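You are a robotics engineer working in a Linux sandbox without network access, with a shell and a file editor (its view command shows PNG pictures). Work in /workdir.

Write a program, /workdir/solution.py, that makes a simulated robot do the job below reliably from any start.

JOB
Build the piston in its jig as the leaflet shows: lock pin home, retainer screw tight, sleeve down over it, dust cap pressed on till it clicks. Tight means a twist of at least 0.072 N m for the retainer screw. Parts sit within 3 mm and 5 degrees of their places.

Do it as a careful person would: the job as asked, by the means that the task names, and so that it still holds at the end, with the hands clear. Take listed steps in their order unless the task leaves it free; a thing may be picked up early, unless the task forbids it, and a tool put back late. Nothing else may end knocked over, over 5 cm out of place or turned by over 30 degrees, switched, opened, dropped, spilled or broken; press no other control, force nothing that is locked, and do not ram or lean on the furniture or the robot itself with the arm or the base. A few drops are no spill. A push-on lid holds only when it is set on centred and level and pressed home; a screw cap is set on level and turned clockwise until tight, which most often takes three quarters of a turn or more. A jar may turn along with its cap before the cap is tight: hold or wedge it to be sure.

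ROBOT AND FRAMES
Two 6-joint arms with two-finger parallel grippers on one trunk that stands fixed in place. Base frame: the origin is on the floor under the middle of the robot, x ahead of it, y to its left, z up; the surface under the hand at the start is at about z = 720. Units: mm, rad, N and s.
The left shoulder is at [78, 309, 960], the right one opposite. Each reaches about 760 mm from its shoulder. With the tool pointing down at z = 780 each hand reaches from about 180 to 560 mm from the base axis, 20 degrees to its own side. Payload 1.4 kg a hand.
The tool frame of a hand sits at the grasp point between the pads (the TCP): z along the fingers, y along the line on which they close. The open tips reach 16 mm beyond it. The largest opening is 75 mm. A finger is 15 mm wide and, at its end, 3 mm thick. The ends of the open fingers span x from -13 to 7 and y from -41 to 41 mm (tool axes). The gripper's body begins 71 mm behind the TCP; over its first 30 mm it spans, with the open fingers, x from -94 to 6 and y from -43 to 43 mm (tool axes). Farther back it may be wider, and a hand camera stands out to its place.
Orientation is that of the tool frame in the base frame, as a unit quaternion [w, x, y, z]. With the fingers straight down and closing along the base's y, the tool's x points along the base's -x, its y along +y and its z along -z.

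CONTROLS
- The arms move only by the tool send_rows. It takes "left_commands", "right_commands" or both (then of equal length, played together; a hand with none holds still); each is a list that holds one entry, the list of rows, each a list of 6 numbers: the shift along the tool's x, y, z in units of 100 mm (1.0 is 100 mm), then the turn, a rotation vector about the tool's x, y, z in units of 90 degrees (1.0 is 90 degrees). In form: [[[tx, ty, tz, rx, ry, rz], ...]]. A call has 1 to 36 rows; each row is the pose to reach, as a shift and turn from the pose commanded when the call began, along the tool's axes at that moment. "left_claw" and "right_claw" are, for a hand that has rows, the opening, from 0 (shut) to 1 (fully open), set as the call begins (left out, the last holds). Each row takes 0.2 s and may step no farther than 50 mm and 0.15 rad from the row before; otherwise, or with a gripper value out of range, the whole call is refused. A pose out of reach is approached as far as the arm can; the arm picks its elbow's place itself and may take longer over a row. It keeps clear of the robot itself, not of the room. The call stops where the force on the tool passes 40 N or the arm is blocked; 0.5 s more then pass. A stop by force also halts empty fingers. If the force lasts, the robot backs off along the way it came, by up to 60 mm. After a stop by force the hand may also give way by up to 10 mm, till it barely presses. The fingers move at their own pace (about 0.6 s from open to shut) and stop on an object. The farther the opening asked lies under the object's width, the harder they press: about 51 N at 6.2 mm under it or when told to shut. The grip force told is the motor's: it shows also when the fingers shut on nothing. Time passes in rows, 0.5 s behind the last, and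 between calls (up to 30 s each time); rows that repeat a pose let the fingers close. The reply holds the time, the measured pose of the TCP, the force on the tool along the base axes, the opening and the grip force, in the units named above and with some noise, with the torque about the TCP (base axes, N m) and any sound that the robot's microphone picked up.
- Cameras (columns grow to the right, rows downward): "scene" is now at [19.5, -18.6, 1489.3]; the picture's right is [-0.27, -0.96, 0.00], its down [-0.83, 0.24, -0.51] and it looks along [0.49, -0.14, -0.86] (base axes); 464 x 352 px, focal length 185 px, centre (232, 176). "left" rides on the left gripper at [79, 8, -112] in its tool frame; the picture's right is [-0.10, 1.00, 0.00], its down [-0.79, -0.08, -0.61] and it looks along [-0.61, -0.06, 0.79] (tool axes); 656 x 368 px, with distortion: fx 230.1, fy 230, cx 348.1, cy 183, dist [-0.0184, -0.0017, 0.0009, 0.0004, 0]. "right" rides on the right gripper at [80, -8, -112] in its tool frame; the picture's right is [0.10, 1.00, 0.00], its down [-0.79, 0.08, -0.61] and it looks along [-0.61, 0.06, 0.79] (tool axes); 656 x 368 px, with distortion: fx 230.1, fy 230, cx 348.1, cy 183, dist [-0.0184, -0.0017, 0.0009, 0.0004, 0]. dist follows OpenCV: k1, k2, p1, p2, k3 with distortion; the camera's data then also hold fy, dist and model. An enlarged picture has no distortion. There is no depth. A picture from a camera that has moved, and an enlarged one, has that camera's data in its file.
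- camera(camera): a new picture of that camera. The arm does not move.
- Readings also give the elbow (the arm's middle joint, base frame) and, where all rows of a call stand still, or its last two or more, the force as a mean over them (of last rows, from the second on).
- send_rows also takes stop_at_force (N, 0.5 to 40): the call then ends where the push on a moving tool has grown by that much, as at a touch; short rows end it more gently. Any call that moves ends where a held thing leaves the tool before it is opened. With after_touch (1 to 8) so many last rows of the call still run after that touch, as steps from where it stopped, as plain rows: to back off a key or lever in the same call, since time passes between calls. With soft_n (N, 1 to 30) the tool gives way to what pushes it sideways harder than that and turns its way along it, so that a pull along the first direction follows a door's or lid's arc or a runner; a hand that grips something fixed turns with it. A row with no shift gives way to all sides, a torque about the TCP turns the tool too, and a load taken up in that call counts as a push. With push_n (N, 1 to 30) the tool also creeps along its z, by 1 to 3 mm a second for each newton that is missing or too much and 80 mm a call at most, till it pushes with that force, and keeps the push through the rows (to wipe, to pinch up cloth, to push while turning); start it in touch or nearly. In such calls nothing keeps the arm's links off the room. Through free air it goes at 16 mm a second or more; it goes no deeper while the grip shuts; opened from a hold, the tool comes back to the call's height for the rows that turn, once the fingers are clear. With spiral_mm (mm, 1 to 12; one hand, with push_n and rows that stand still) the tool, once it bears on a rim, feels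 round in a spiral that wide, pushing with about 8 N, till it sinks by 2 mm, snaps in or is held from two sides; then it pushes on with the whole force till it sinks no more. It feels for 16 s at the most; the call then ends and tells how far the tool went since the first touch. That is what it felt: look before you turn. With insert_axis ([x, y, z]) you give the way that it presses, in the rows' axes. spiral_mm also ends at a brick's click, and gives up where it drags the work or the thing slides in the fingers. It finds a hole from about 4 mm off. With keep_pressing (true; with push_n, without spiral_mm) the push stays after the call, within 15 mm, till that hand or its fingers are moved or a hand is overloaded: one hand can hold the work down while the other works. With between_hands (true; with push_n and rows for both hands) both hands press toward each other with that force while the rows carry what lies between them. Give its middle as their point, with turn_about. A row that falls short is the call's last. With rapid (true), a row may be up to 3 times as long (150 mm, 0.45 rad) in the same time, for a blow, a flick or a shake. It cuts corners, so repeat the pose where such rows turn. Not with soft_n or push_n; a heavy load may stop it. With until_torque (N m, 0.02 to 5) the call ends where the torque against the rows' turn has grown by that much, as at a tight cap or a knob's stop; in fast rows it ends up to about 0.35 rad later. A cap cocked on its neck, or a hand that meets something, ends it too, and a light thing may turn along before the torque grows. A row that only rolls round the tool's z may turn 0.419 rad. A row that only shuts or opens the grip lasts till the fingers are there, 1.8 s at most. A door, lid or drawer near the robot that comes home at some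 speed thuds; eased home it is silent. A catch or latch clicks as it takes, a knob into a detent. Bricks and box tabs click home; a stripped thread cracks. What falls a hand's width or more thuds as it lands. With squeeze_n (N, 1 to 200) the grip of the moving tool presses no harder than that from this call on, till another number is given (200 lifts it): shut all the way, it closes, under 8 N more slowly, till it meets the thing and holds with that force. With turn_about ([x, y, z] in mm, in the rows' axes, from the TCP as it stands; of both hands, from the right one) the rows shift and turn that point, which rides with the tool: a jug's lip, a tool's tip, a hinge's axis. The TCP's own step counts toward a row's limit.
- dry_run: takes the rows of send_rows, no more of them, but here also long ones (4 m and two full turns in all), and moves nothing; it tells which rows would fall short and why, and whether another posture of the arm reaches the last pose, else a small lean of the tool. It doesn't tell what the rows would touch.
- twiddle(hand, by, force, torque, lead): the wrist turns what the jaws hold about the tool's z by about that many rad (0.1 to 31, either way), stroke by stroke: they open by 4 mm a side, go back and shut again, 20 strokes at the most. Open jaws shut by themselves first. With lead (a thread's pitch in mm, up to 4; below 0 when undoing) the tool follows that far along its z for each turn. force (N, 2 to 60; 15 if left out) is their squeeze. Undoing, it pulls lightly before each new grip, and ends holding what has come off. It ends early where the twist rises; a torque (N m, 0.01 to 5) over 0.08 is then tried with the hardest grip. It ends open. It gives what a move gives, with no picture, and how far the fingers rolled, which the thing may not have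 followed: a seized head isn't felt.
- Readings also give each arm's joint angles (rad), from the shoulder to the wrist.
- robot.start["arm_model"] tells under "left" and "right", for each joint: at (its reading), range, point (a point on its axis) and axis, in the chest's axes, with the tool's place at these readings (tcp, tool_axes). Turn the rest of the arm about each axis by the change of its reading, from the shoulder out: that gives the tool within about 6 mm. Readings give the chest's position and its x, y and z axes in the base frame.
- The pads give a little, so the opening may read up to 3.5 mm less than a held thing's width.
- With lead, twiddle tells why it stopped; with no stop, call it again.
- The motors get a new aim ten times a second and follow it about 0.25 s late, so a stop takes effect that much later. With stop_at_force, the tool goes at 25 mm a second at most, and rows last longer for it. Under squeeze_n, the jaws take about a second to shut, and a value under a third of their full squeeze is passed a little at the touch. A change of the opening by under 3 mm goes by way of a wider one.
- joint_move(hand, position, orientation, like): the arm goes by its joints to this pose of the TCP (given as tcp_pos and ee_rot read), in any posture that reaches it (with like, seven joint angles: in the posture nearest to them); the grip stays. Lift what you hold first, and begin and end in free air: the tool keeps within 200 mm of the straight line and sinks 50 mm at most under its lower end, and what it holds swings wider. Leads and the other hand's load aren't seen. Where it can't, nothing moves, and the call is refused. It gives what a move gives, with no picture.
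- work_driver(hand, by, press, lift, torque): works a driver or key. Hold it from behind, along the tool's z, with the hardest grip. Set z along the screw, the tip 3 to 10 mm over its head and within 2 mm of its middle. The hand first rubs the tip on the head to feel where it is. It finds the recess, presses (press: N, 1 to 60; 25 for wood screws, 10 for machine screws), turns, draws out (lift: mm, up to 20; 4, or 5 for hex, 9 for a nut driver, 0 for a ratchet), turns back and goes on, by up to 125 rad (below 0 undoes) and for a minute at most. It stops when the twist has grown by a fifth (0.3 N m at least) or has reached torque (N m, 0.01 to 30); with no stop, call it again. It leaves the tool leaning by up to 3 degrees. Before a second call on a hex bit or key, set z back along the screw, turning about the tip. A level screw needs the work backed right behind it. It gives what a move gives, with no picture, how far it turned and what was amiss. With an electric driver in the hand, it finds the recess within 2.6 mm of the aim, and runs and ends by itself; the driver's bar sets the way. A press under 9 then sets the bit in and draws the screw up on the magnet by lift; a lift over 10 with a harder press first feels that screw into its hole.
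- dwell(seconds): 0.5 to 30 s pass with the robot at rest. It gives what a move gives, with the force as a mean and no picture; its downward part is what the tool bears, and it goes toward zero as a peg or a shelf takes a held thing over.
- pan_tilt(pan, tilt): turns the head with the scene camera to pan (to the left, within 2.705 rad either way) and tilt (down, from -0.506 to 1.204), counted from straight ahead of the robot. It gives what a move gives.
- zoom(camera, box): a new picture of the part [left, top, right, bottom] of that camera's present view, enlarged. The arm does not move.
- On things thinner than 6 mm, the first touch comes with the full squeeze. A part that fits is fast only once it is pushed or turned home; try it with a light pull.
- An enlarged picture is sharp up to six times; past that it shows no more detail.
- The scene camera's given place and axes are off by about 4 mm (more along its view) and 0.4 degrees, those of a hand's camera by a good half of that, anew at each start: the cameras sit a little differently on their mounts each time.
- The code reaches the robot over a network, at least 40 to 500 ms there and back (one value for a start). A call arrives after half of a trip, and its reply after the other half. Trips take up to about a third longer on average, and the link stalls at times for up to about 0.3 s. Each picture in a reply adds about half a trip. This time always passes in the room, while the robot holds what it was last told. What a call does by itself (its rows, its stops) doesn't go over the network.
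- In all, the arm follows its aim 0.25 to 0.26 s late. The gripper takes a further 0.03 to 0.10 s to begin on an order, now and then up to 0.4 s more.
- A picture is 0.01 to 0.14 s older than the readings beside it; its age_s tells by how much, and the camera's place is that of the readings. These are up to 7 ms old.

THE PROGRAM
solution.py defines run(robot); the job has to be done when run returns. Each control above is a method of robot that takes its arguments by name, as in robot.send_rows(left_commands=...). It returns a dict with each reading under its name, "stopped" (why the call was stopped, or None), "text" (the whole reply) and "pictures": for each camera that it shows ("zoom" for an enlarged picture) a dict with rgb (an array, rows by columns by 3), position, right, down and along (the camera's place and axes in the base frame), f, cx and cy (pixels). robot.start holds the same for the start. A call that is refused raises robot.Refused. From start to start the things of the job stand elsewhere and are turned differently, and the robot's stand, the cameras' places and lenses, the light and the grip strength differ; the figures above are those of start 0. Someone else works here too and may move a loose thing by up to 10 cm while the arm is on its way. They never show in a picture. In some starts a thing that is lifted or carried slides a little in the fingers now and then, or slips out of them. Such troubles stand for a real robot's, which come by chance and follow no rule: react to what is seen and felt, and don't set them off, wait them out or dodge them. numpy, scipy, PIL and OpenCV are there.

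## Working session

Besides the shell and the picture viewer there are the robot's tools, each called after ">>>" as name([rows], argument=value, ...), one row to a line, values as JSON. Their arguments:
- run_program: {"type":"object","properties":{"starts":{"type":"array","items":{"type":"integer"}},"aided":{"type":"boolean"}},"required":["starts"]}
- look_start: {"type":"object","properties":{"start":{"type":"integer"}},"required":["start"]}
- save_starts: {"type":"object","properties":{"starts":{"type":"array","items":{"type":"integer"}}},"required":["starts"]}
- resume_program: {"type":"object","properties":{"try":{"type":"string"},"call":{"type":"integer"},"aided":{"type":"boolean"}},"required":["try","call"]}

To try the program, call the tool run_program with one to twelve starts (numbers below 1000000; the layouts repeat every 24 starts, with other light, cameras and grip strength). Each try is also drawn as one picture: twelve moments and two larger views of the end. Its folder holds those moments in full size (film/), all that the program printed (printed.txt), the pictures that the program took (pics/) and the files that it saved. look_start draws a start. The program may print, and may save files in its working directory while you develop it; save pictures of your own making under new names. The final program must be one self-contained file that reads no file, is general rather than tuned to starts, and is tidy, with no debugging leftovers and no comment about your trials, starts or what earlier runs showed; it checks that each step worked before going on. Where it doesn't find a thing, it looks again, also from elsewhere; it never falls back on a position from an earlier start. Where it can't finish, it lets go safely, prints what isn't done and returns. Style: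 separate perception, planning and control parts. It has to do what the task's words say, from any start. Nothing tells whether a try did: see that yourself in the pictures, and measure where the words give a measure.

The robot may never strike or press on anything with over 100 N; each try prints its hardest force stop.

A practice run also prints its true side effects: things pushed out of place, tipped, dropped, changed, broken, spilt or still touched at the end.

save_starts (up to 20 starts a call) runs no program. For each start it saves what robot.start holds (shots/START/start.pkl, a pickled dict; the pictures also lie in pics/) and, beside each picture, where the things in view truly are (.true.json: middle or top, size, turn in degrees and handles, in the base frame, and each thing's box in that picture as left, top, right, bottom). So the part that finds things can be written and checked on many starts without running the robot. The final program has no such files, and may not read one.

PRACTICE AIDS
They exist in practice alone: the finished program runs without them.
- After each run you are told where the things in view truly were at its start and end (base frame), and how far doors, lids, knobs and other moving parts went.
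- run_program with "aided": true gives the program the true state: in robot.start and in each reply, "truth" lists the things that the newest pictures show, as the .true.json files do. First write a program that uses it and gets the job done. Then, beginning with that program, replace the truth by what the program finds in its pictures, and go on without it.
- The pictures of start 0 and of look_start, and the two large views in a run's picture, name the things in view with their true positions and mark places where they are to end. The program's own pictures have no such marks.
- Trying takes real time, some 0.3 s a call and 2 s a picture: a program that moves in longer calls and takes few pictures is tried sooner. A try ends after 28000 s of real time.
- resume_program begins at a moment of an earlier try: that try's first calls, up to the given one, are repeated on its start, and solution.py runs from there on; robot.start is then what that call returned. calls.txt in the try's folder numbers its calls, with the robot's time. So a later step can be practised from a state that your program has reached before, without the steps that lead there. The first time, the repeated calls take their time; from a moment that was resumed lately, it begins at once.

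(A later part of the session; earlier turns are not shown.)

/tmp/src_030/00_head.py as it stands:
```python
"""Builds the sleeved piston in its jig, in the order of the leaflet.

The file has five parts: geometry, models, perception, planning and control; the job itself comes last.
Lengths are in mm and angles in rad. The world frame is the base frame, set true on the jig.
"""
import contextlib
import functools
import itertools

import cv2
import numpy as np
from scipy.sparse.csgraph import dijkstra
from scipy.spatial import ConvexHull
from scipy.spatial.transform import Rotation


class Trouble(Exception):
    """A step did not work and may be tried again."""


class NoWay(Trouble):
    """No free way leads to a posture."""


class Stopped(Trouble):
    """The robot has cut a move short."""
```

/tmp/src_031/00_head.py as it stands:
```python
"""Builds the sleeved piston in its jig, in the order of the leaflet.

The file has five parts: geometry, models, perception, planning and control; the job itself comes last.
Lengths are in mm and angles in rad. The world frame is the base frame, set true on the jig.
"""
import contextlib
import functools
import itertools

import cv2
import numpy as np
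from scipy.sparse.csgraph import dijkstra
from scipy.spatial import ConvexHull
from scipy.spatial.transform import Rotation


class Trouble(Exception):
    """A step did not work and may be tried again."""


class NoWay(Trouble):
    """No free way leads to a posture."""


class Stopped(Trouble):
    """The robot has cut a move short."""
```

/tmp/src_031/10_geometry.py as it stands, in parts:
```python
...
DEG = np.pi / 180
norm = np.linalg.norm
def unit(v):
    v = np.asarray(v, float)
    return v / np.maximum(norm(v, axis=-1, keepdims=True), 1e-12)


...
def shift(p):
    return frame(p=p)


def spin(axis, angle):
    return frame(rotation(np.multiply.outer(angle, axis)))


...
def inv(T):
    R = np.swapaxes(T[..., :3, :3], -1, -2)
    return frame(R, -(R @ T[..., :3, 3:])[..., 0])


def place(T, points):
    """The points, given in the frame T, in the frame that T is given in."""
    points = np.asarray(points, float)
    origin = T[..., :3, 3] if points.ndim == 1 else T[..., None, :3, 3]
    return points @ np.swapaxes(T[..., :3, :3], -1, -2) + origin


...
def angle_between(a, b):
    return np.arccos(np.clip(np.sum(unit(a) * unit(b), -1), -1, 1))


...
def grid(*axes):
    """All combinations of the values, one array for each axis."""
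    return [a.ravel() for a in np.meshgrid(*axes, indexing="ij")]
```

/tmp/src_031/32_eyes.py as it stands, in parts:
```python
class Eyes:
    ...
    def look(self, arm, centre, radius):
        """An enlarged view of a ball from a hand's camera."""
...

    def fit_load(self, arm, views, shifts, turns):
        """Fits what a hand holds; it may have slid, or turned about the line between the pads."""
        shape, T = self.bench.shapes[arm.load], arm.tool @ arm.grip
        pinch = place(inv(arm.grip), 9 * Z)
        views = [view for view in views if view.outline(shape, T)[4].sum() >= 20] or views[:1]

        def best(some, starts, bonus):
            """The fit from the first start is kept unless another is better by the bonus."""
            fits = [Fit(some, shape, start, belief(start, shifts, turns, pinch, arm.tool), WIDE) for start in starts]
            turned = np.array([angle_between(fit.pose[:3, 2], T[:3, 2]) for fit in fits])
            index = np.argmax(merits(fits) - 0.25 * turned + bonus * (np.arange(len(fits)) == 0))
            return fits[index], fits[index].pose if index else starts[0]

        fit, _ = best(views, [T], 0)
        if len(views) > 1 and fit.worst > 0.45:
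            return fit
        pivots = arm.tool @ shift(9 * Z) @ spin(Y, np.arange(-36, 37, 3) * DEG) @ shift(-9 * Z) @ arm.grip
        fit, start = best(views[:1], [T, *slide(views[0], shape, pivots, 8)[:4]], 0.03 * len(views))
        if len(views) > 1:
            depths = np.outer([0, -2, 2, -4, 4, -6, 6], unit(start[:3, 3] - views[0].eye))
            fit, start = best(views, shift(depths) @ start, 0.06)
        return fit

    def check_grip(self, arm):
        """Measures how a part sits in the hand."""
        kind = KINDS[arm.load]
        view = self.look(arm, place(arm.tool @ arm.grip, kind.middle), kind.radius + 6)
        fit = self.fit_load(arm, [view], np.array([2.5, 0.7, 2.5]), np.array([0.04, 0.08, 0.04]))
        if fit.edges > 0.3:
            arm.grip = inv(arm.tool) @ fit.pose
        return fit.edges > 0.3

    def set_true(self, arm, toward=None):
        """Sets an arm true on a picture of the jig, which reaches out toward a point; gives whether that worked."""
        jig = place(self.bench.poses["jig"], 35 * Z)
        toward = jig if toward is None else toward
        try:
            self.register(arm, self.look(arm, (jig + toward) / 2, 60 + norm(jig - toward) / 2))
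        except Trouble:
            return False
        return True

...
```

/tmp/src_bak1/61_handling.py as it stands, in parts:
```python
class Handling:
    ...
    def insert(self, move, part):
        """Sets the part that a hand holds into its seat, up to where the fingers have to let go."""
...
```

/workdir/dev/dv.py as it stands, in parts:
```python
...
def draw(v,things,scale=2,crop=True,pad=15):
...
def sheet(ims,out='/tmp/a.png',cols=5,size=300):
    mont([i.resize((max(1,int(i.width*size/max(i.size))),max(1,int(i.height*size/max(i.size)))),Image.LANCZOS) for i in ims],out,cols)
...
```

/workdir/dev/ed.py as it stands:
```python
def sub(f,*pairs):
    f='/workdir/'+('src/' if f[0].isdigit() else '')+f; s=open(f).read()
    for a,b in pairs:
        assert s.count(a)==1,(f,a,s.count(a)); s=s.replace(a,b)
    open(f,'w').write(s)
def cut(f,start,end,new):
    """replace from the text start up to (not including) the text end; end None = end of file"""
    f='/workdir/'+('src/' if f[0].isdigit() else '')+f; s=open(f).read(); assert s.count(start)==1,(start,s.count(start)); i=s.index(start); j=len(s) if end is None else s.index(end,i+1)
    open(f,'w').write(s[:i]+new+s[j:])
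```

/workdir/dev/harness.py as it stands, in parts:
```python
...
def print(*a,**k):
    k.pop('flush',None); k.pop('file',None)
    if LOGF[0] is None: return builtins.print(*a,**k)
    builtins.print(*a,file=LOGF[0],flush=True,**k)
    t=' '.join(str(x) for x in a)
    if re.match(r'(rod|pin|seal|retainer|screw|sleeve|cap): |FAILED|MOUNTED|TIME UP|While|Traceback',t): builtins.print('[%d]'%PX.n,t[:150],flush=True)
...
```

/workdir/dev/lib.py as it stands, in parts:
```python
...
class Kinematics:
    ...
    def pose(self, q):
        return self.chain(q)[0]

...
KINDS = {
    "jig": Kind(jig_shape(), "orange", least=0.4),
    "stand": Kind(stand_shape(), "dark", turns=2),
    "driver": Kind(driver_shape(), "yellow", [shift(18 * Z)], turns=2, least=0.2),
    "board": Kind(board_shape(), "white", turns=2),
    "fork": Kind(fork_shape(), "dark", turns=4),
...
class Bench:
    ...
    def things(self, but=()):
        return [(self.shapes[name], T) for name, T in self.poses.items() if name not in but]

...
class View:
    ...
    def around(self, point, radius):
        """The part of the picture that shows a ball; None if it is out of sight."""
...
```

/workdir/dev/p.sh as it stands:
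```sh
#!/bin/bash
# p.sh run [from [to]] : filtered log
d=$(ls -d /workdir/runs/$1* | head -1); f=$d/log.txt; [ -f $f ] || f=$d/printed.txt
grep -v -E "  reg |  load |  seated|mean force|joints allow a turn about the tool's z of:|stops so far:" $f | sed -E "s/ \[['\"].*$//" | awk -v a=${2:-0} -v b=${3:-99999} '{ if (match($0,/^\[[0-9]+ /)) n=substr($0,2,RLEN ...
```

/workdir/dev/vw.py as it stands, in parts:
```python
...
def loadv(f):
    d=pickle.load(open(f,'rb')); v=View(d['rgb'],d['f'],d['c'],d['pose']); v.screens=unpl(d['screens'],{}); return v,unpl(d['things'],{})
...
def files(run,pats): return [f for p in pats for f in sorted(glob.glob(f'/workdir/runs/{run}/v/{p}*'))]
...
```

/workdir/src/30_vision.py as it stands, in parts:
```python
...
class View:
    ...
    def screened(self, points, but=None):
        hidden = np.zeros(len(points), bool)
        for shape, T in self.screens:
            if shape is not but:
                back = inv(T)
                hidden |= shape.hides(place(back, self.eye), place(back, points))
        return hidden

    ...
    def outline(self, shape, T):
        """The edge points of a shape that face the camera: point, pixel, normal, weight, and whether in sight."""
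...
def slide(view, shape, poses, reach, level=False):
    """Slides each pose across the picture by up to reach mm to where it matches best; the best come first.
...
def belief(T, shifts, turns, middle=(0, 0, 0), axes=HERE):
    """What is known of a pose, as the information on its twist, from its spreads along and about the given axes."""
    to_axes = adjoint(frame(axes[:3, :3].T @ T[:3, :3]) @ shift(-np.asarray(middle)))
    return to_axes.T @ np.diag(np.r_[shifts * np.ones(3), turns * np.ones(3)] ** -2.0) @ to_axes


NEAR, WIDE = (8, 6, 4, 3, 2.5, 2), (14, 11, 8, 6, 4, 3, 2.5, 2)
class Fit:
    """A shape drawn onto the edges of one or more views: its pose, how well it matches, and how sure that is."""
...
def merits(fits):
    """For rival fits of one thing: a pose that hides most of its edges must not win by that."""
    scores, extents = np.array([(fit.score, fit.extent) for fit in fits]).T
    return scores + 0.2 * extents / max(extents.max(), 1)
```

```bash
cd /workdir; python3 - <<'EOF'
import sys; sys.path.insert(0,'dev')
from ed import *
sub('00_head.py',("import numpy as np\n","import numpy as np\nfrom numpy.lib.stride_tricks import sliding_window_view\n"))
cut('32_eyes.py','    def fit_load(','    def set_true(','''    def fit_load(self, arm, views, shifts, turns):
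        """Fits what a hand holds. It may have slid or turned between the pads, and a screw may lean toward one of them."""
        shape, T = self.bench.shapes[arm.load], arm.tool @ arm.grip
        pinch = place(inv(arm.grip), 9 * Z)
        views = [view for view in views if view.outline(shape, T)[4].sum() >= 20] or views[:1]

        def best(some, starts, bonus):
            """The fit from the first start is kept unless another is better by the bonus."""
            fits = [Fit(some, shape, start, belief(start, shifts, turns, pinch, arm.tool), WIDE) for start in starts]
            changes = np.array([(angle_between(fit.pose[:3, 2], T[:3, 2]), norm(place(fit.pose - T, pinch))) for fit in fits])
            return fits[np.argmax(merits(fits) - changes @ [0.25, 0.008] + bonus * (np.arange(len(fits)) == 0))]

        fit = best(views, [T], 0)
        if len(views) > 1 and fit.worst > 0.45 and (not shape.thread or fit.ribs > 0.1):
            return fit
        pitch, roll = grid(np.arange(-36, 37, 4 if shape.thread else 3), np.arange(-24, 25, 6) if shape.thread else [0])
        pivots = arm.tool @ shift(9 * Z) @ spin(X, roll * DEG) @ spin(Y, pitch * DEG) @ shift(-9 * Z) @ arm.grip
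        fit = best(views[:1], [T, *slide(views[0], shape, pivots, 8)[:4]], 0.03 * len(views))
        if len(views) > 1:
            depths = np.outer([0, -2, 2, -4, 4, -6, 6], unit(fit.pose[:3, 3] - views[0].eye))
            fit = best(views, [T, *shift(depths) @ fit.pose, *slide(views[1], shape, pivots, 6)[:3]], 0.05)
        return fit

    def check_grip(self, arm):
        """Measures how a part sits in the hand, unless another thing stands before it."""
        kind, T = KINDS[arm.load], arm.tool @ arm.grip
        view = self.look(arm, place(T, kind.middle), kind.radius + 6)
        view.screens, screens = self.bench.things(), view.screens
        if view.screened(place(T, kind.shape.skin)).mean() < 0.2:
            view.screens = screens
            fit = self.fit_load(arm, [view], np.array([2.5, 0.7, 2.5]), np.array([0.04, 0.08, 0.04]))
            if fit.edges > 0.3:
                arm.grip = inv(arm.tool) @ fit.pose

''')
EOF
grep -n "def place" -A6 src/10_geometry.py; grep -n "check_grip" src/*.py; python3 build.py lib; cd dev; sed -i 's/sc %.2f ext %.0f.%(fit.score,fit.extent)/sc %.2f ext %.0f rib %.2f worst %.2f'"'"'%(fit.score,fit.extent,fit.ribs,fit.worst)/' t36.py; time python3 t36.py 031_start48 screw me 685 692 702 709
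```

```text
61:def place(T, points):
62-    """The points, given in the frame T, in the frame that T is given in."""
63-    points = np.asarray(points, float)
64-    origin = T[..., :3, 3] if points.ndim == 1 else T[..., None, :3, 3]
65-    return points @ np.swapaxes(T[..., :3, :3], -1, -2) + origin
66-
67-
src/32_eyes.py:237:    def check_grip(self, arm):
src/61_handling.py:88:        self.eyes.check_grip(arm)
src/61_handling.py:102:        self.eyes.check_grip(arm)
48 685 stack [-0.  0.] 0.75 prior [ 3.7  0.6 31.7] [-1. -0.] old [ 5.4  2.  30.9] [-0. -1.] NEW [ 3.2 -2.8 33.4] [-7. 10.] sc 0.56 ext 18 rib 0.16 worst 0.49
48 692 stack [0. 0.] 0.72 prior [-0.3  1.2 13.2] [ 1. -1.] old [ 1.1  2.2 12.4] [ 1. -1.] NEW [-0.   1.5 13.2] [ 1. -2.] sc 0.39 ext 13 rib 0.01 worst 0.37
48 702 stack [0. 0.] 0.69 prior [ 1.4  2.3 17.6] [-1. -1.] old [ 6.6  5.7 15. ] [-1. -1.] NEW [-1.  -2.3 20. ] [-7.  9.] sc 0.58 ext 20 rib 0.12 worst 0.60
48 709 stack [-0.  0.] 0.76 prior [ 2.5  0.3 17.7] [-1. -0.] old [ 6.6  3.2 15.2] [-2. -2.] NEW [ 2.6  0.1 17.6] [-2.  1.] sc 0.40 ext 11 rib 0.03 worst 0.29
real	0m34.806s
user	0m34.756s
sys	0m0.224s
```

View /tmp/a.png

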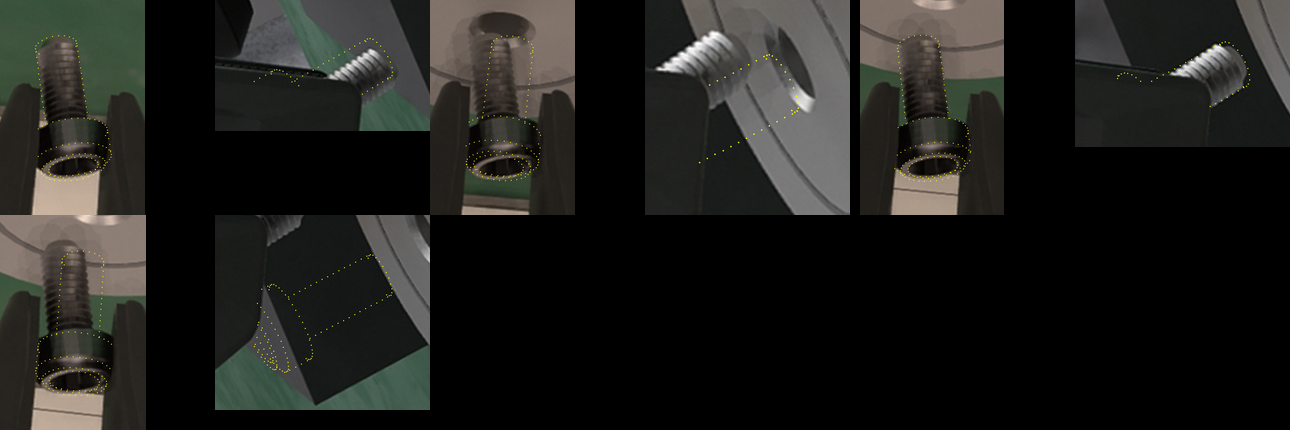

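```bash
cd /workdir; python3 - <<'EOF'
import sys; sys.path.insert(0,'dev')
from ed import *
sub('32_eyes.py',("""        shape, T = self.bench.shapes[arm.load], arm.tool @ arm.grip
        pinch = place(inv(arm.grip), 9 * Z)
        views = [view for view in views if view.outline(shape, T)[4].sum() >= 20] or views[:1]
""","""        kind, T = KINDS[arm.load], arm.tool @ arm.grip
        shape, pinch = kind.shape, place(inv(arm.grip), 9 * Z)
        views = [view.around(place(T, kind.middle), 1.5 * kind.radius + 12) or view for view in views]
        views = [view for view in views if view.outline(shape, T)[4].sum() >= 20] or views[:1]
"""))
EOF
python3 build.py lib; cd dev; cat > t46.py <<'EOF'
import lib,sys
m0=lib.merits
def merits(fits):
    m=m0(fits)
    if len(fits)>1:
        print('  --')
        for f,x in zip(fits,m): print('   merit %.2f sc %.2f edges %.2f worst %.2f ribs %.2f ext %.0f seen %.2f'%(x,f.score,f.edges,f.worst,f.ribs,f.extent,f.seen),f.pose[:3,3].round(1),(f.pose[:2,2]*57.3).round())
    return m
lib.merits=merits
import runpy; runpy.run_path('t36.py',run_name='__main__')
EOF
time python3 t46.py 031_start48 screw me 685 692 709
```

```text
  --
   merit 0.67 sc 0.54 edges 0.56 worst 0.56 ribs 0.03 ext 22 seen 0.88 [ 525.1 -150.7  848.9] [-1. -1.]
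   merit 0.79 sc 0.65 edges 0.58 worst 0.58 ribs 0.20 ext 24 seen 0.88 [ 524.7 -151.   849.6] [ 0. 12.]
   merit 0.97 sc 0.77 edges 0.72 worst 0.72 ribs 0.19 ext 34 seen 0.88 [ 524.7 -150.9  849.3] [-3. 12.]
   merit 0.94 sc 0.75 edges 0.69 worst 0.69 ribs 0.20 ext 32 seen 0.88 [ 525.3 -150.7  849.2] [-6. 11.]
   merit 0.69 sc 0.58 edges 0.54 worst 0.54 ribs 0.15 ext 19 seen 0.88 [ 524.6 -151.1  849.7] [5. 9.]
  --
   merit 0.49 sc 0.36 edges 0.43 worst 0.30 ribs 0.03 ext 11 seen 0.60 [ 524.5 -150.9  849.1] [-0. -1.]
   merit 0.68 sc 0.48 edges 0.53 worst 0.34 ribs 0.12 ext 18 seen 0.59 [ 524.7 -150.9  849.3] [-3. 12.]
   merit 0.76 sc 0.56 edges 0.57 worst 0.47 ribs 0.17 ext 18 seen 0.62 [ 522.7 -151.5  850.3] [-3. 12.]
   merit 0.66 sc 0.46 edges 0.51 worst 0.29 ribs 0.12 ext 18 seen 0.56 [ 526.1 -150.5  848.6] [-3. 12.]
   merit 0.70 sc 0.52 edges 0.54 worst 0.46 ribs 0.13 ext 16 seen 0.66 [ 521.  -152.   851.1] [-3. 12.]
   merit 0.68 sc 0.48 edges 0.55 worst 0.38 ribs 0.10 ext 18 seen 0.61 [ 527.7 -150.1  847.9] [-4. 12.]
   merit 0.69 sc 0.50 edges 0.54 worst 0.47 ribs 0.06 ext 17 seen 0.71 [ 519.4 -152.5  851.8] [-2. 12.]
   merit 0.62 sc 0.44 edges 0.50 worst 0.28 ribs 0.09 ext 16 seen 0.63 [ 529.1 -149.7  847.2] [-4. 12.]
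   merit 0.55 sc 0.43 edges 0.48 worst 0.46 ribs 0.02 ext 11 seen 0.70 [ 523.2 -149.8  847.9] [ 10. -16.]
   merit 0.59 sc 0.46 edges 0.51 worst 0.46 ribs 0.03 ext 12 seen 0.70 [ 523.1 -150.2  847.9] [  7. -13.]
   merit 0.61 sc 0.48 edges 0.54 worst 0.46 ribs 0.02 ext 12 seen 0.71 [ 522.6 -150.3  847.9] [  2. -14.]
48 685 stack [-0.  0.] 0.75 prior [ 3.7  0.6 31.7] [-1. -0.] old [ 5.4  2.  30.9] [-0. -1.] NEW [ 3.2 -2.8 33.4] [-7. 10.] sc 0.56 ext 18 rib 0.17 worst 0.47
  --
   merit 0.70 sc 0.57 edges 0.59 worst 0.59 ribs 0.02 ext 25 seen 0.87 [ 521.9 -148.8  830.2] [ 0. -2.]
   merit 0.74 sc 0.64 edges 0.63 worst 0.63 ribs 0.09 ext 19 seen 0.86 [ 521.8 -149.8  835.1] [22. 10.]
   merit 0.93 sc 0.73 edges 0.73 worst 0.73 ribs 0.10 ext 37 seen 0.86 [ 521.5 -149.1  830.5] [-1. 11.]
   merit 0.75 sc 0.64 edges 0.64 worst 0.64 ribs 0.09 ext 19 seen 0.85 [ 522.  -149.7  835. ] [20.  9.]
   merit 0.68 sc 0.58 edges 0.57 worst 0.57 ribs 0.09 ext 18 seen 0.85 [ 521.6 -149.9  835.2] [25. 10.]
  --
   merit 0.51 sc 0.39 edges 0.47 worst 0.36 ribs 0.02 ext 13 seen 0.56 [ 521.8 -148.9  830.3] [ 1. -2.]
   merit 0.66 sc 0.47 edges 0.55 worst 0.38 ribs 0.05 ext 19 seen 0.55 [ 521.4 -149.1  830.5] [-0. 11.]
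   merit 0.76 sc 0.56 edges 0.62 worst 0.55 ribs 0.10 ext 20 seen 0.59 [ 519.2 -149.7  831.7] [-1. 11.]
   merit 0.68 sc 0.49 edges 0.57 worst 0.41 ribs 0.04 ext 20 seen 0.61 [ 523.1 -148.7  829.7] [-1. 11.]
   merit 0.76 sc 0.56 edges 0.62 worst 0.55 ribs 0.10 ext 20 seen 0.58 [ 519.1 -149.7  831.8] [-1. 11.]
   merit 0.68 sc 0.49 edges 0.56 worst 0.38 ribs 0.04 ext 19 seen 0.66 [ 524.7 -148.3  828.9] [-2. 11.]
   merit 0.66 sc 0.49 edges 0.54 worst 0.44 ribs 0.07 ext 18 seen 0.64 [ 516.6 -150.4  833.1] [-0. 12.]
   merit 0.69 sc 0.50 edges 0.54 worst 0.36 ribs 0.04 ext 19 seen 0.73 [ 527.3 -147.6  827.6] [-2. 10.]
   merit 0.53 sc 0.45 edges 0.56 worst 0.43 ribs 0.03 ext 8 seen 0.47 [ 520.8 -152.1  831.1] [-1. 19.]
   merit 0.47 sc 0.36 edges 0.42 worst 0.40 ribs -0.02 ext 11 seen 0.73 [ 517.2 -147.8  828.8] [ -3. -23.]
   merit 0.53 sc 0.40 edges 0.47 worst 0.42 ribs -0.02 ext 13 seen 0.72 [ 518.2 -148.5  828.8] [ -1. -17.]
48 692 stack [0. 0.] 0.72 prior [-0.3  1.2 13.2] [ 1. -1.] old [ 1.1  2.2 12.4] [ 1. -1.] NEW [-1.1 -2.6 14.8] [-4. 11.] sc 0.56 ext 20 rib 0.10 worst 0.55
  --
   merit 0.70 sc 0.54 edges 0.52 worst 0.52 ribs 0.09 ext 20 seen 0.90 [ 523.3 -149.9  834.6] [-1.  0.]
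   merit 0.67 sc 0.56 edges 0.51 worst 0.51 ribs 0.17 ext 14 seen 0.84 [ 522.7 -151.9  836.2] [13.  8.]
   merit 0.69 sc 0.58 edges 0.51 worst 0.51 ribs 0.21 ext 14 seen 0.84 [ 522.3 -151.8  836.4] [18.  7.]
   merit 0.73 sc 0.61 edges 0.57 worst 0.57 ribs 0.16 ext 14 seen 0.84 [ 521.9 -151.8  836.4] [22.  7.]
   merit 0.86 sc 0.66 edges 0.58 worst 0.58 ribs 0.22 ext 25 seen 0.89 [ 523.8 -150.8  834.8] [-2.  6.]
  --
   merit 0.51 sc 0.40 edges 0.41 worst 0.29 ribs 0.03 ext 11 seen 0.86 [ 523.3 -149.9  834.8] [-1.  2.]
   merit 0.71 sc 0.52 edges 0.51 worst 0.36 ribs 0.08 ext 19 seen 0.86 [ 523.7 -150.4  834.6] [-4.  9.]
   merit 0.63 sc 0.47 edges 0.48 worst 0.27 ribs 0.08 ext 16 seen 0.79 [ 522.  -150.9  835.4] [-4.  9.]
   merit 0.66 sc 0.50 edges 0.47 worst 0.30 ribs 0.08 ext 16 seen 0.94 [ 525.4 -150.1  834. ] [-3.  8.]
   merit 0.67 sc 0.49 edges 0.52 worst 0.31 ribs 0.09 ext 18 seen 0.69 [ 519.8 -151.4  836.5] [-3.  9.]
   merit 0.64 sc 0.48 edges 0.45 worst 0.28 ribs 0.08 ext 16 seen 0.96 [ 527.1 -149.6  833.1] [-3.  8.]
   merit 0.72 sc 0.52 edges 0.57 worst 0.38 ribs 0.08 ext 20 seen 0.62 [ 518.1 -151.8  837.2] [-3. 10.]
   merit 0.62 sc 0.47 edges 0.45 worst 0.28 ribs 0.08 ext 14 seen 0.94 [ 528.8 -149.5  832.3] [-2.  6.]
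   merit 0.46 sc 0.36 edges 0.44 worst 0.40 ribs -0.05 ext 10 seen 0.74 [ 527.  -142.8  836.2] [  9. -18.]
   merit 0.40 sc 0.34 edges 0.40 worst 0.35 ribs -0.05 ext 6 seen 0.82 [ 524.6 -146.9  835.5] [18. -3.]
   merit 0.48 sc 0.38 edges 0.45 worst 0.44 ribs -0.04 ext 11 seen 0.78 [ 527.5 -143.7  835.9] [  7. -13.]
48 709 stack [-0.  0.] 0.76 prior [ 2.5  0.3 17.7] [-1. -0.] old [ 6.6  3.2 15.2] [-2. -2.] NEW [ 4.  -1.5 17.6] [-6.  7.] sc 0.52 ext 19 rib 0.08 worst 0.36
real	0m16.690s
user	0m16.729s
sys	0m0.209s
```

```bash
cd /workdir; python3 - <<'EOF'
import sys; sys.path.insert(0,'dev')
from ed import *
cut('32_eyes.py','        fit = best(views, [T], 0)','    def check_grip(','''        def turned(view, pose, axis):
            """The likeliest poses in a view of those turned about an axis of the tool between the pads."""
            pivot = arm.tool @ shift(9 * Z)
            return slide(view, shape, pivot @ spin(axis, np.arange(-36, 37, 3) * DEG) @ inv(pivot) @ pose, 6)

        fit = best(views, [T], 0)
        if len(views) > 1 and fit.worst > 0.45 and (not shape.thread or fit.ribs > 0.1):
            return fit
        start = T
        for axis in [X, Y] if shape.thread else [Y]:
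            fit = best(views[:1], [start, *turned(views[0], start, axis)[:4]], 0.03 * len(views))
            start = fit.pose
        if len(views) > 1:
            depths = np.outer([0, -2, 2, -4, 4, -6, 6], unit(start[:3, 3] - views[0].eye))
            fit = best(views, [T, *shift(depths) @ start, *turned(views[1], T, Y)[:2]], 0.05)
        return fit

''')
EOF
python3 build.py lib; cd dev; time python3 t46.py 031_start48 screw me 685 692 702 709 | grep -v merit;  python3 t46.py 031_start55 pin me 176
```

```text
  --
  --
  --
48 685 stack [-0.  0.] 0.75 prior [ 3.7  0.6 31.7] [-1. -0.] old [ 5.4  2.  30.9] [-0. -1.] NEW [ 3.3 -2.8 33.3] [-7. 10.] sc 0.55 ext 18 rib 0.16 worst 0.47
  --
  --
  --
48 692 stack [0. 0.] 0.72 prior [-0.3  1.2 13.2] [ 1. -1.] old [ 1.1  2.2 12.4] [ 1. -1.] NEW [-1.1 -2.6 14.8] [-4. 11.] sc 0.56 ext 20 rib 0.10 worst 0.54
  --
  --
  --
48 702 stack [0. 0.] 0.69 prior [ 1.4  2.3 17.6] [-1. -1.] old [ 6.6  5.7 15. ] [-1. -1.] NEW [-1.  -2.3 20. ] [-6.  9.] sc 0.59 ext 20 rib 0.13 worst 0.61
  --
  --
  --
48 709 stack [-0.  0.] 0.76 prior [ 2.5  0.3 17.7] [-1. -0.] old [ 6.6  3.2 15.2] [-2. -2.] NEW [ 3.6 -1.8 17.8] [-6.  9.] sc 0.50 ext 18 rib 0.08 worst 0.32
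  --
   merit 0.52 sc 0.32 edges 0.38 worst 0.38 ribs 0.00 ext 24 seen 0.79 [ 401.6 -147.7  755. ] [57.  2.]
   merit 0.53 sc 0.34 edges 0.43 worst 0.43 ribs 0.00 ext 22 seen 0.90 [ 396.4 -147.7  745.3] [45.  1.]
   merit 0.48 sc 0.33 edges 0.40 worst 0.40 ribs 0.00 ext 18 seen 0.90 [ 397.2 -147.6  746.2] [47.  1.]
   merit 0.48 sc 0.34 edges 0.41 worst 0.41 ribs 0.00 ext 17 seen 0.82 [ 399.2 -147.9  748.7] [53.  1.]
   merit 0.44 sc 0.31 edges 0.37 worst 0.37 ribs 0.00 ext 15 seen 0.92 [ 397.8 -147.2  746.4] [48.  2.]
  --
   merit 0.33 sc 0.28 edges 0.33 worst 0.27 ribs 0.00 ext 12 seen 0.82 [ 401.7 -147.6  754.4] [57.  2.]
   merit 0.32 sc 0.27 edges 0.32 worst 0.26 ribs 0.00 ext 10 seen 0.82 [ 401.6 -147.7  754.6] [57.  2.]
   merit 0.34 sc 0.28 edges 0.33 worst 0.27 ribs 0.00 ext 13 seen 0.82 [ 400.1 -148.2  756.3] [57.  2.]
   merit 0.34 sc 0.28 edges 0.33 worst 0.28 ribs 0.00 ext 14 seen 0.80 [ 403.2 -147.6  753.5] [57.  2.]
   merit 0.31 sc 0.27 edges 0.32 worst 0.28 ribs 0.00 ext 9 seen 0.81 [ 398.2 -148.5  758. ] [57.  2.]
   merit 0.30 sc 0.26 edges 0.31 worst 0.23 ribs 0.00 ext 9 seen 0.80 [ 403.9 -147.5  752.8] [57.  2.]
   merit 0.29 sc 0.26 edges 0.31 worst 0.28 ribs 0.00 ext 8 seen 0.78 [ 396.8 -148.4  759.3] [57.  3.]
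   merit 0.28 sc 0.25 edges 0.31 worst 0.24 ribs 0.00 ext 7 seen 0.81 [ 405.6 -147.3  751.7] [57.  2.]
   merit 0.34 sc 0.26 edges 0.35 worst 0.33 ribs 0.00 ext 17 seen 0.80 [ 400.5 -146.7  748.6] [53.  3.]
   merit 0.56 sc 0.36 edges 0.47 worst 0.39 ribs 0.00 ext 46 seen 0.83 [ 399.7 -148.1  749. ] [51.  2.]
55 176 stack [0. 0.] None prior [  1.    1.5 -81.8] [2. 1.] old [  3.8   1.4 -81.4] [5. 2.] NEW [ 30.3   0.5 -89.4] [26.  1.] sc 0.36 ext 46 rib 0.00 worst 0.39
real	0m14.367s
user	0m14.387s
sys	0m0.193s
```

```bash
cd /workdir/dev; R=031_start49,031_start52,031_start55,031_start57,031_start58; (time python3 t36.py $R,27,29,32 screw me; cp /tmp/a.png /tmp/b.png) 2>&1 | cut -c1-190 & (sleep 1; python3 t36.py $R retainer me > /tmp/ret.txt) ; wait; cut -c1-190 /tmp/ret.txt
```

```text
49 343 stack [-0.2  0.7] 0.77 prior [-0.5  0.4  6.1] [-0.  0.] old [-2.4  0.4  5.3] [ 6. -1.] NEW [-0.2  0.4  5.6] [-3. -0.] sc 0.63 ext 25 rib 0.12 worst 0.65
52 359 stack [-0.3 -0.1] 0.58 prior [-0.3 -0.   5.8] [1. 0.] old [ 0.7 -0.7  5.6] [-3.  1.] NEW [-0.1 -0.5  5.8] [1. 3.] sc 0.57 ext 22 rib 0.07 worst 0.63
27 307 stack [-0.   0.2] 0.72 prior [-1.6 -0.2 24.2] [-0. -0.] old [-1.7 -0.2 24.2] [-0. -1.] NEW [-2.2  0.9 25.2] [ 0. -1.] sc 0.54 ext 20 rib 0.08 worst 0.53
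29 306 stack [0.2 0.1] 0.72 prior [ 4.  -0.3 30.2] [-0.  1.] old [ 3.2  0.8 31. ] [ 2. -1.] NEW [ 3.8 -0.  30.5] [0. 1.] sc 0.45 ext 20 rib 0.10 worst 0.33
29 327 stack [-0.5 -0.3] 0.67 prior [-0.4  0.2  4.6] [0. 0.] old [-3.2  5.2  3.6] [  7. -12.] NEW [-0.7  0.3  4.5] [ 1. -1.] sc 0.60 ext 33 rib -0.02 worst 0.72
29 334 stack [-0.6 -0.2] 0.62 prior [ 2.1 -3.  24.7] [-0.  1.] old [ 3.  -7.  28.4] [-7. 16.] NEW [ 3.9 -5.9 26.3] [-2.  3.] sc 0.48 ext 21 rib 0.10 worst 0.46
32 396 stack [-1.2 -0.2] 0.66 prior [-0.1  0.1  5.5] [ 2. -2.] old [0.5 0.2 4.9] [ 0. -0.] NEW [-0.5  0.4  5.6] [ 3. -3.] sc 0.54 ext 28 rib -0.04 worst 0.65

real	1m19.585s
user	1m18.848s
sys	0m0.259s
```

View /tmp/b.png

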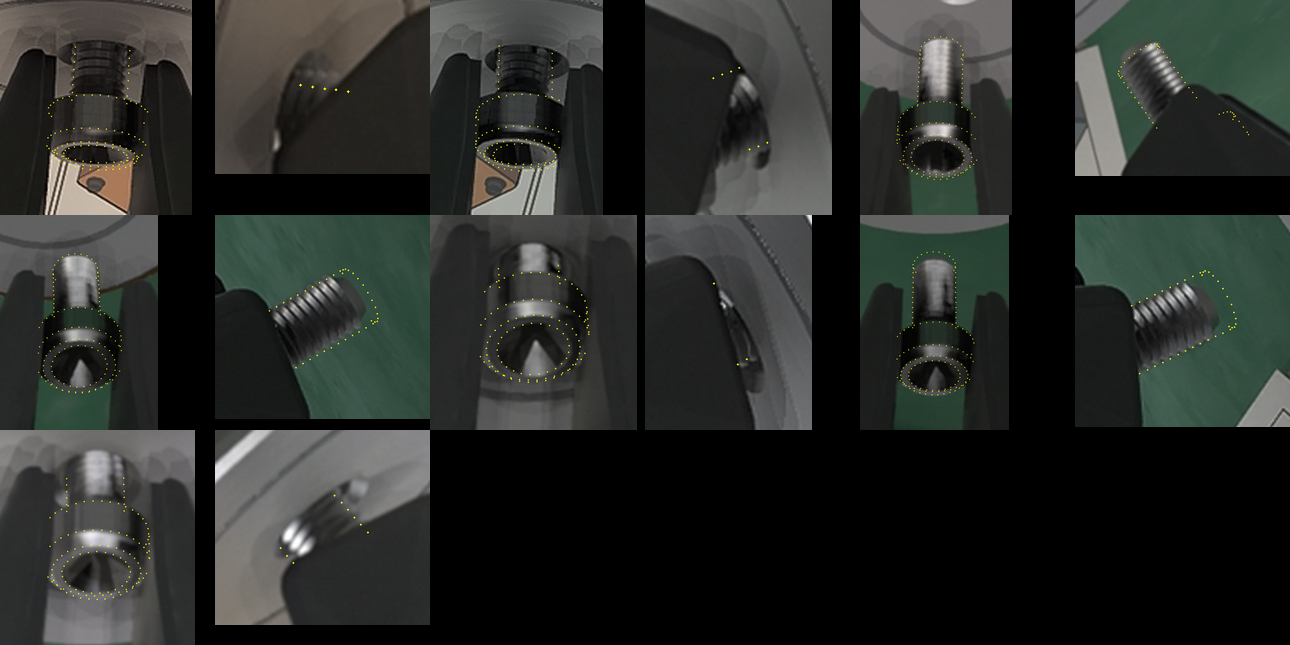

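```bash
cd /workdir; W=200 X="lean|line_up|line r|line l|jaws . 21" dev/p.sh 031_start48 709 1120 | grep -v "advance" | head -90
```

```text
[709 1263s] measure screw tip [ 6.61  3.25 15.23] axis [-1.58 -1.65] spin 9.9
[714 1278s] feed None left -0.7
[719 1279s] measure screw tip [0.13 1.49 2.37] axis [ 0.55 -0.27] spin 9.1
[721 1286s] jaws r 18.8 -> 19.1
[726 1289s] inspect screw score 0.59 edges 0.59 worst 0.55 col 0.99 [ -8.05  -1.12   4.65 -45.11  68.33  54.86] misfit [ 4.65  8.13 78.04]
[726 1289s] choose screw right hold 1 seat cost 9.5 spare 18 skew 0 tilt 6 slope 0 | tilt 85 slope 0
[728 1305s] jaws r 26.8 -> 27.1
[730 1309s] examine screw right  0.53 at [ 503.26 -155.81  820.58] [0.64 0.75 0.17] moved [-7.14 -4.64 -0.35] turn [-1.52  1.61  1.45] dz 5.1 scores [np.float64(0.53) None]
[733 1314s] refine screw score 0.38 seen 1.00 moved [-3.5  1.4  0. ] turn [-0.03  0.03 -0.06] dz 0.2
screw: the fingers do not get round the screw
[781 1422s] inspect screw score 0.47 edges 0.47 worst 0.32 col 0.99 [-13.56  -1.27   4.58 -44.5   69.95  53.46] misfit [ 4.58 13.62 79.2 ]
[781 1422s] choose screw right hold 1 seat cost 10.9 spare 18 skew 0 tilt 10 slope 10 | tilt 80 slope 0
[784 1446s] examine screw right  0.52 at [ 509.13 -153.65  820.94] [0.68 0.68 0.28] moved [ 4.1  -4.15  0.  ] turn [ 3.61 -3.98 -1.01] dz -3.1 scores [np.float64(0.52) None]
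[787 1453s] refine screw score 0.48 seen 1.00 moved [-0.26  0.02  0.  ] turn [-0.01 -0.01  0.03] dz -0.3
[801 1480s] jaws r 0 -> 7.9
[809 1503s] measure screw tip [ 0.34  3.53 18.75] axis [ 0.88 -0.62] spin 10.6
[815 1511s] measure screw tip [ 1.31  1.44 15.87] axis [ 0.58 -0.45] spin 10.2
[822 1520s] measure screw tip [ 1.63  0.65 12.92] axis [ 0.55 -0.48] spin 10.0
[828 1526s] measure screw tip [ 0.73  2.77 25.46] axis [-0.08 -0.41] spin 10.1
[834 1535s] measure screw tip [ 0.94  2.26 16.1 ] axis [ 0.3 -0.9] spin 9.1
[839 1539s] measure screw tip [ 1.42  1.23 15.89] axis [0.29 0.01] spin 9.6
[846 1547s] measure screw tip [ 2.05  0.04 13.11] axis [-0.04  0.14] spin 9.4
[852 1554s] measure screw tip [ 0.81  0.7  23.22] axis [-0.19 -0.01] spin 9.5
[859 1565s] measure screw tip [ 2.06 -0.02 15.39] axis [-0.13  0.41] spin 9.7
[864 1573s] measure screw tip [ 1.09  2.02 16.97] axis [-0.27  0.06] spin 9.9
[871 1583s] measure screw tip [ 0.87  2.06 13.03] axis [ 0.13 -0.08] spin 9.7
[877 1588s] measure screw tip [ 0.39  3.82 26.52] axis [-0.38 -0.21] spin 10.1
[882 1595s] measure screw tip [ 2.71 -1.43 14.23] axis [ 0.   -0.18] spin 9.5
[888 1605s] measure screw tip [ 1.48  0.93 17.91] axis [-0.28  0.43] spin 9.9
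[895 1615s] measure screw tip [ 1.47  0.5  13.35] axis [ 0.14 -0.33] spin 9.8
[901 1622s] measure screw tip [ 0.35  3.36 25.07] axis [-0.39 -0.19] spin 10.0
[908 1634s] measure screw tip [ 1.26  0.98 15.3 ] axis [ 0.26 -0.76] spin 8.9
[915 1645s] measure screw tip [ 1.56  0.45 13.69] axis [-0.04 -0.09] spin 9.0
[921 1653s] measure screw tip [ 0.31  2.81 25.38] axis [0.13 0.31] spin 9.8
[926 1658s] measure screw tip [-4.97 -0.92 16.5 ] axis [23.71  0.62] spin 9.1
screw: the screw has turned too far in the fingers
[931 1677s] jaws r 26.8 -> 26.9
[938 1693s] inspect screw score 0.57 edges 0.58 worst 0.52 col 0.99 [-11.86  -6.23   4.41 -43.18  65.88  54.55] misfit [ 4.41 13.4  75.19]
[938 1693s] choose screw right hold 1 seat cost 10.6 spare 18 skew 0 tilt 9 slope 0 | tilt 85 slope 0
[940 1719s] jaws r 75.0 -> 74.9
[942 1724s] examine screw right  0.63 at [ 508.66 -155.25  820.49] [0.64 0.73 0.25] moved [2.46 0.26 0.  ] turn [0.05 0.23 1.73] dz -4.2 scores [0.63]
[945 1729s] refine screw score 0.59 seen 0.99 moved [-2.1  -2.12  0.  ] turn [ 0.13 -0.02 -0.28] dz 1.6
[960 1762s] jaws r 0 -> 7.9
[968 1784s] measure screw tip [ 4.02  0.7  36.06] axis [-2.2  -0.42] spin 79.6
[979 1805s] measure screw tip [-1.26 -0.88 15.72] axis [-0.59 -0.7 ] spin 80.3
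[986 1817s] measure screw tip [ 1.02  0.33 17.18] axis [-0.47 -0.49] spin 80.1
[993 1825s] measure screw tip [ 1.09  2.65 12.29] axis [-0.87 -1.43] spin 80.7
[999 1833s] measure screw tip [ 0.38 -0.53 21.  ] axis [-0.04 -0.19] spin 80.2
[1007 1848s] measure screw tip [ 0.94 -1.36 14.2 ] axis [-0.24  0.3 ] spin 80.6
[1012 1856s] measure screw tip [ 0.36  0.39 16.32] axis [-0.27 -0.29] spin 80.7
[1019 1867s] measure screw tip [0.43 2.6  8.44] axis [-0.1  -0.38] spin 81.4
[1021 1876s] jaws r 18.8 -> 19.0
[1026 1878s] inspect screw score 0.48 edges 0.48 worst 0.45 col 0.99 [   1.35    3.96    4.51 -110.85   12.88  128.69] misfit [ 4.51  4.19 81.51]
[1026 1878s] choose screw right hold 1 seat cost 7.4 spare 18 skew 0 tilt 46 slope 0 | tilt -34 slope 0
[1028 1892s] jaws r 75.0 -> 74.9
[1030 1898s] examine screw right  0.5 at [ 526.76 -149.83  821.04] [-0.85  0.5   0.17] moved [-1.3   0.25  0.  ] turn [0.76 1.09 0.87] dz 0.2 scores [np.float64(0.5) None]
[1033 1902s] refine screw score 0.46 seen 1.00 moved [0.96 1.18 0.  ] turn [ 0.    0.01 -0.02] dz -1.0
[1036 1908s] jaws r 0 -> 8.4
[1041 1920s] measure screw tip [-1.89  1.48 25.18] axis [ 0.41 -0.04] spin -39.6
[1045 1957s] measure screw tip [-0.59  0.75 16.03] axis [-0.09  0.64] spin -40.5
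[1051 1969s] measure screw tip [-1.7   0.66 16.5 ] axis [ 1.62 -1.79] spin -40.4
[1055 1975s] measure screw tip [-1.04  0.03 13.09] axis [ 0.34 -0.08] spin -39.9
[1060 1988s] feed None left 0.6
[1063 1989s] measure screw tip [1.12 1.47 6.62] axis [-0.37 -0.36] spin -40.1
[1065 1994s] jaws r 18.8 -> 19.0
[1068 1997s] inspect screw score 0.52 edges 0.53 worst 0.53 col 0.99 [16.67 -0.54  4.3  -1.57 79.43  2.2 ] misfit [ 4.3  16.68 79.44]
[1068 1997s] choose screw right hold 1 LAY cost 12.2 spare 18 skew 0 tilt 35 slope 0 | tilt 35 slope 0
[1069 2007s] jaws r 75.0 -> 74.9
[1071 2013s] examine screw right  0.46 at [ 525.13 -150.92  820.68] [ 0.96 -0.23  0.16] moved [-8.08  5.16  0.  ] turn [0.46 1.58 2.61] dz 1.4 scores [np.float64(0.46) None]
[1074 2018s] refine screw score 0.42 seen 1.00 moved [-0.05 -0.29  0.  ] turn [ 0.03  0.08 -0.06] dz 0.2
screw: the fingers do not get round the screw
[1115 2102s] jaws r 39.3 -> 39.1
```

```bash
cd /workdir/dev; cat > t43.py <<'EOF'
from vw import *
import os
run=sys.argv[1]; name=sys.argv[2]; ims=[]
for c in sys.argv[3:]:
    fs=files(run,['*_c%s_me_%s'%(c,name)]); fs=fs[1::2] if len(fs)>1 else fs
    for f in fs:
        v,th=loadv(f); T=th[-1][1]; w=v.around(T[:3,3],KINDS[name].radius+14) or v; w.screens=v.screens; ims.append(draw(w,th[1:],2,False))
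sheet(ims,cols=6 if len(ims)>12 else 4,size=215 if len(ims)>12 else 320)
EOF
python3 t43.py 031_start48 screw 815 822 846 993 1019 1063
```

```text
(no output)
```

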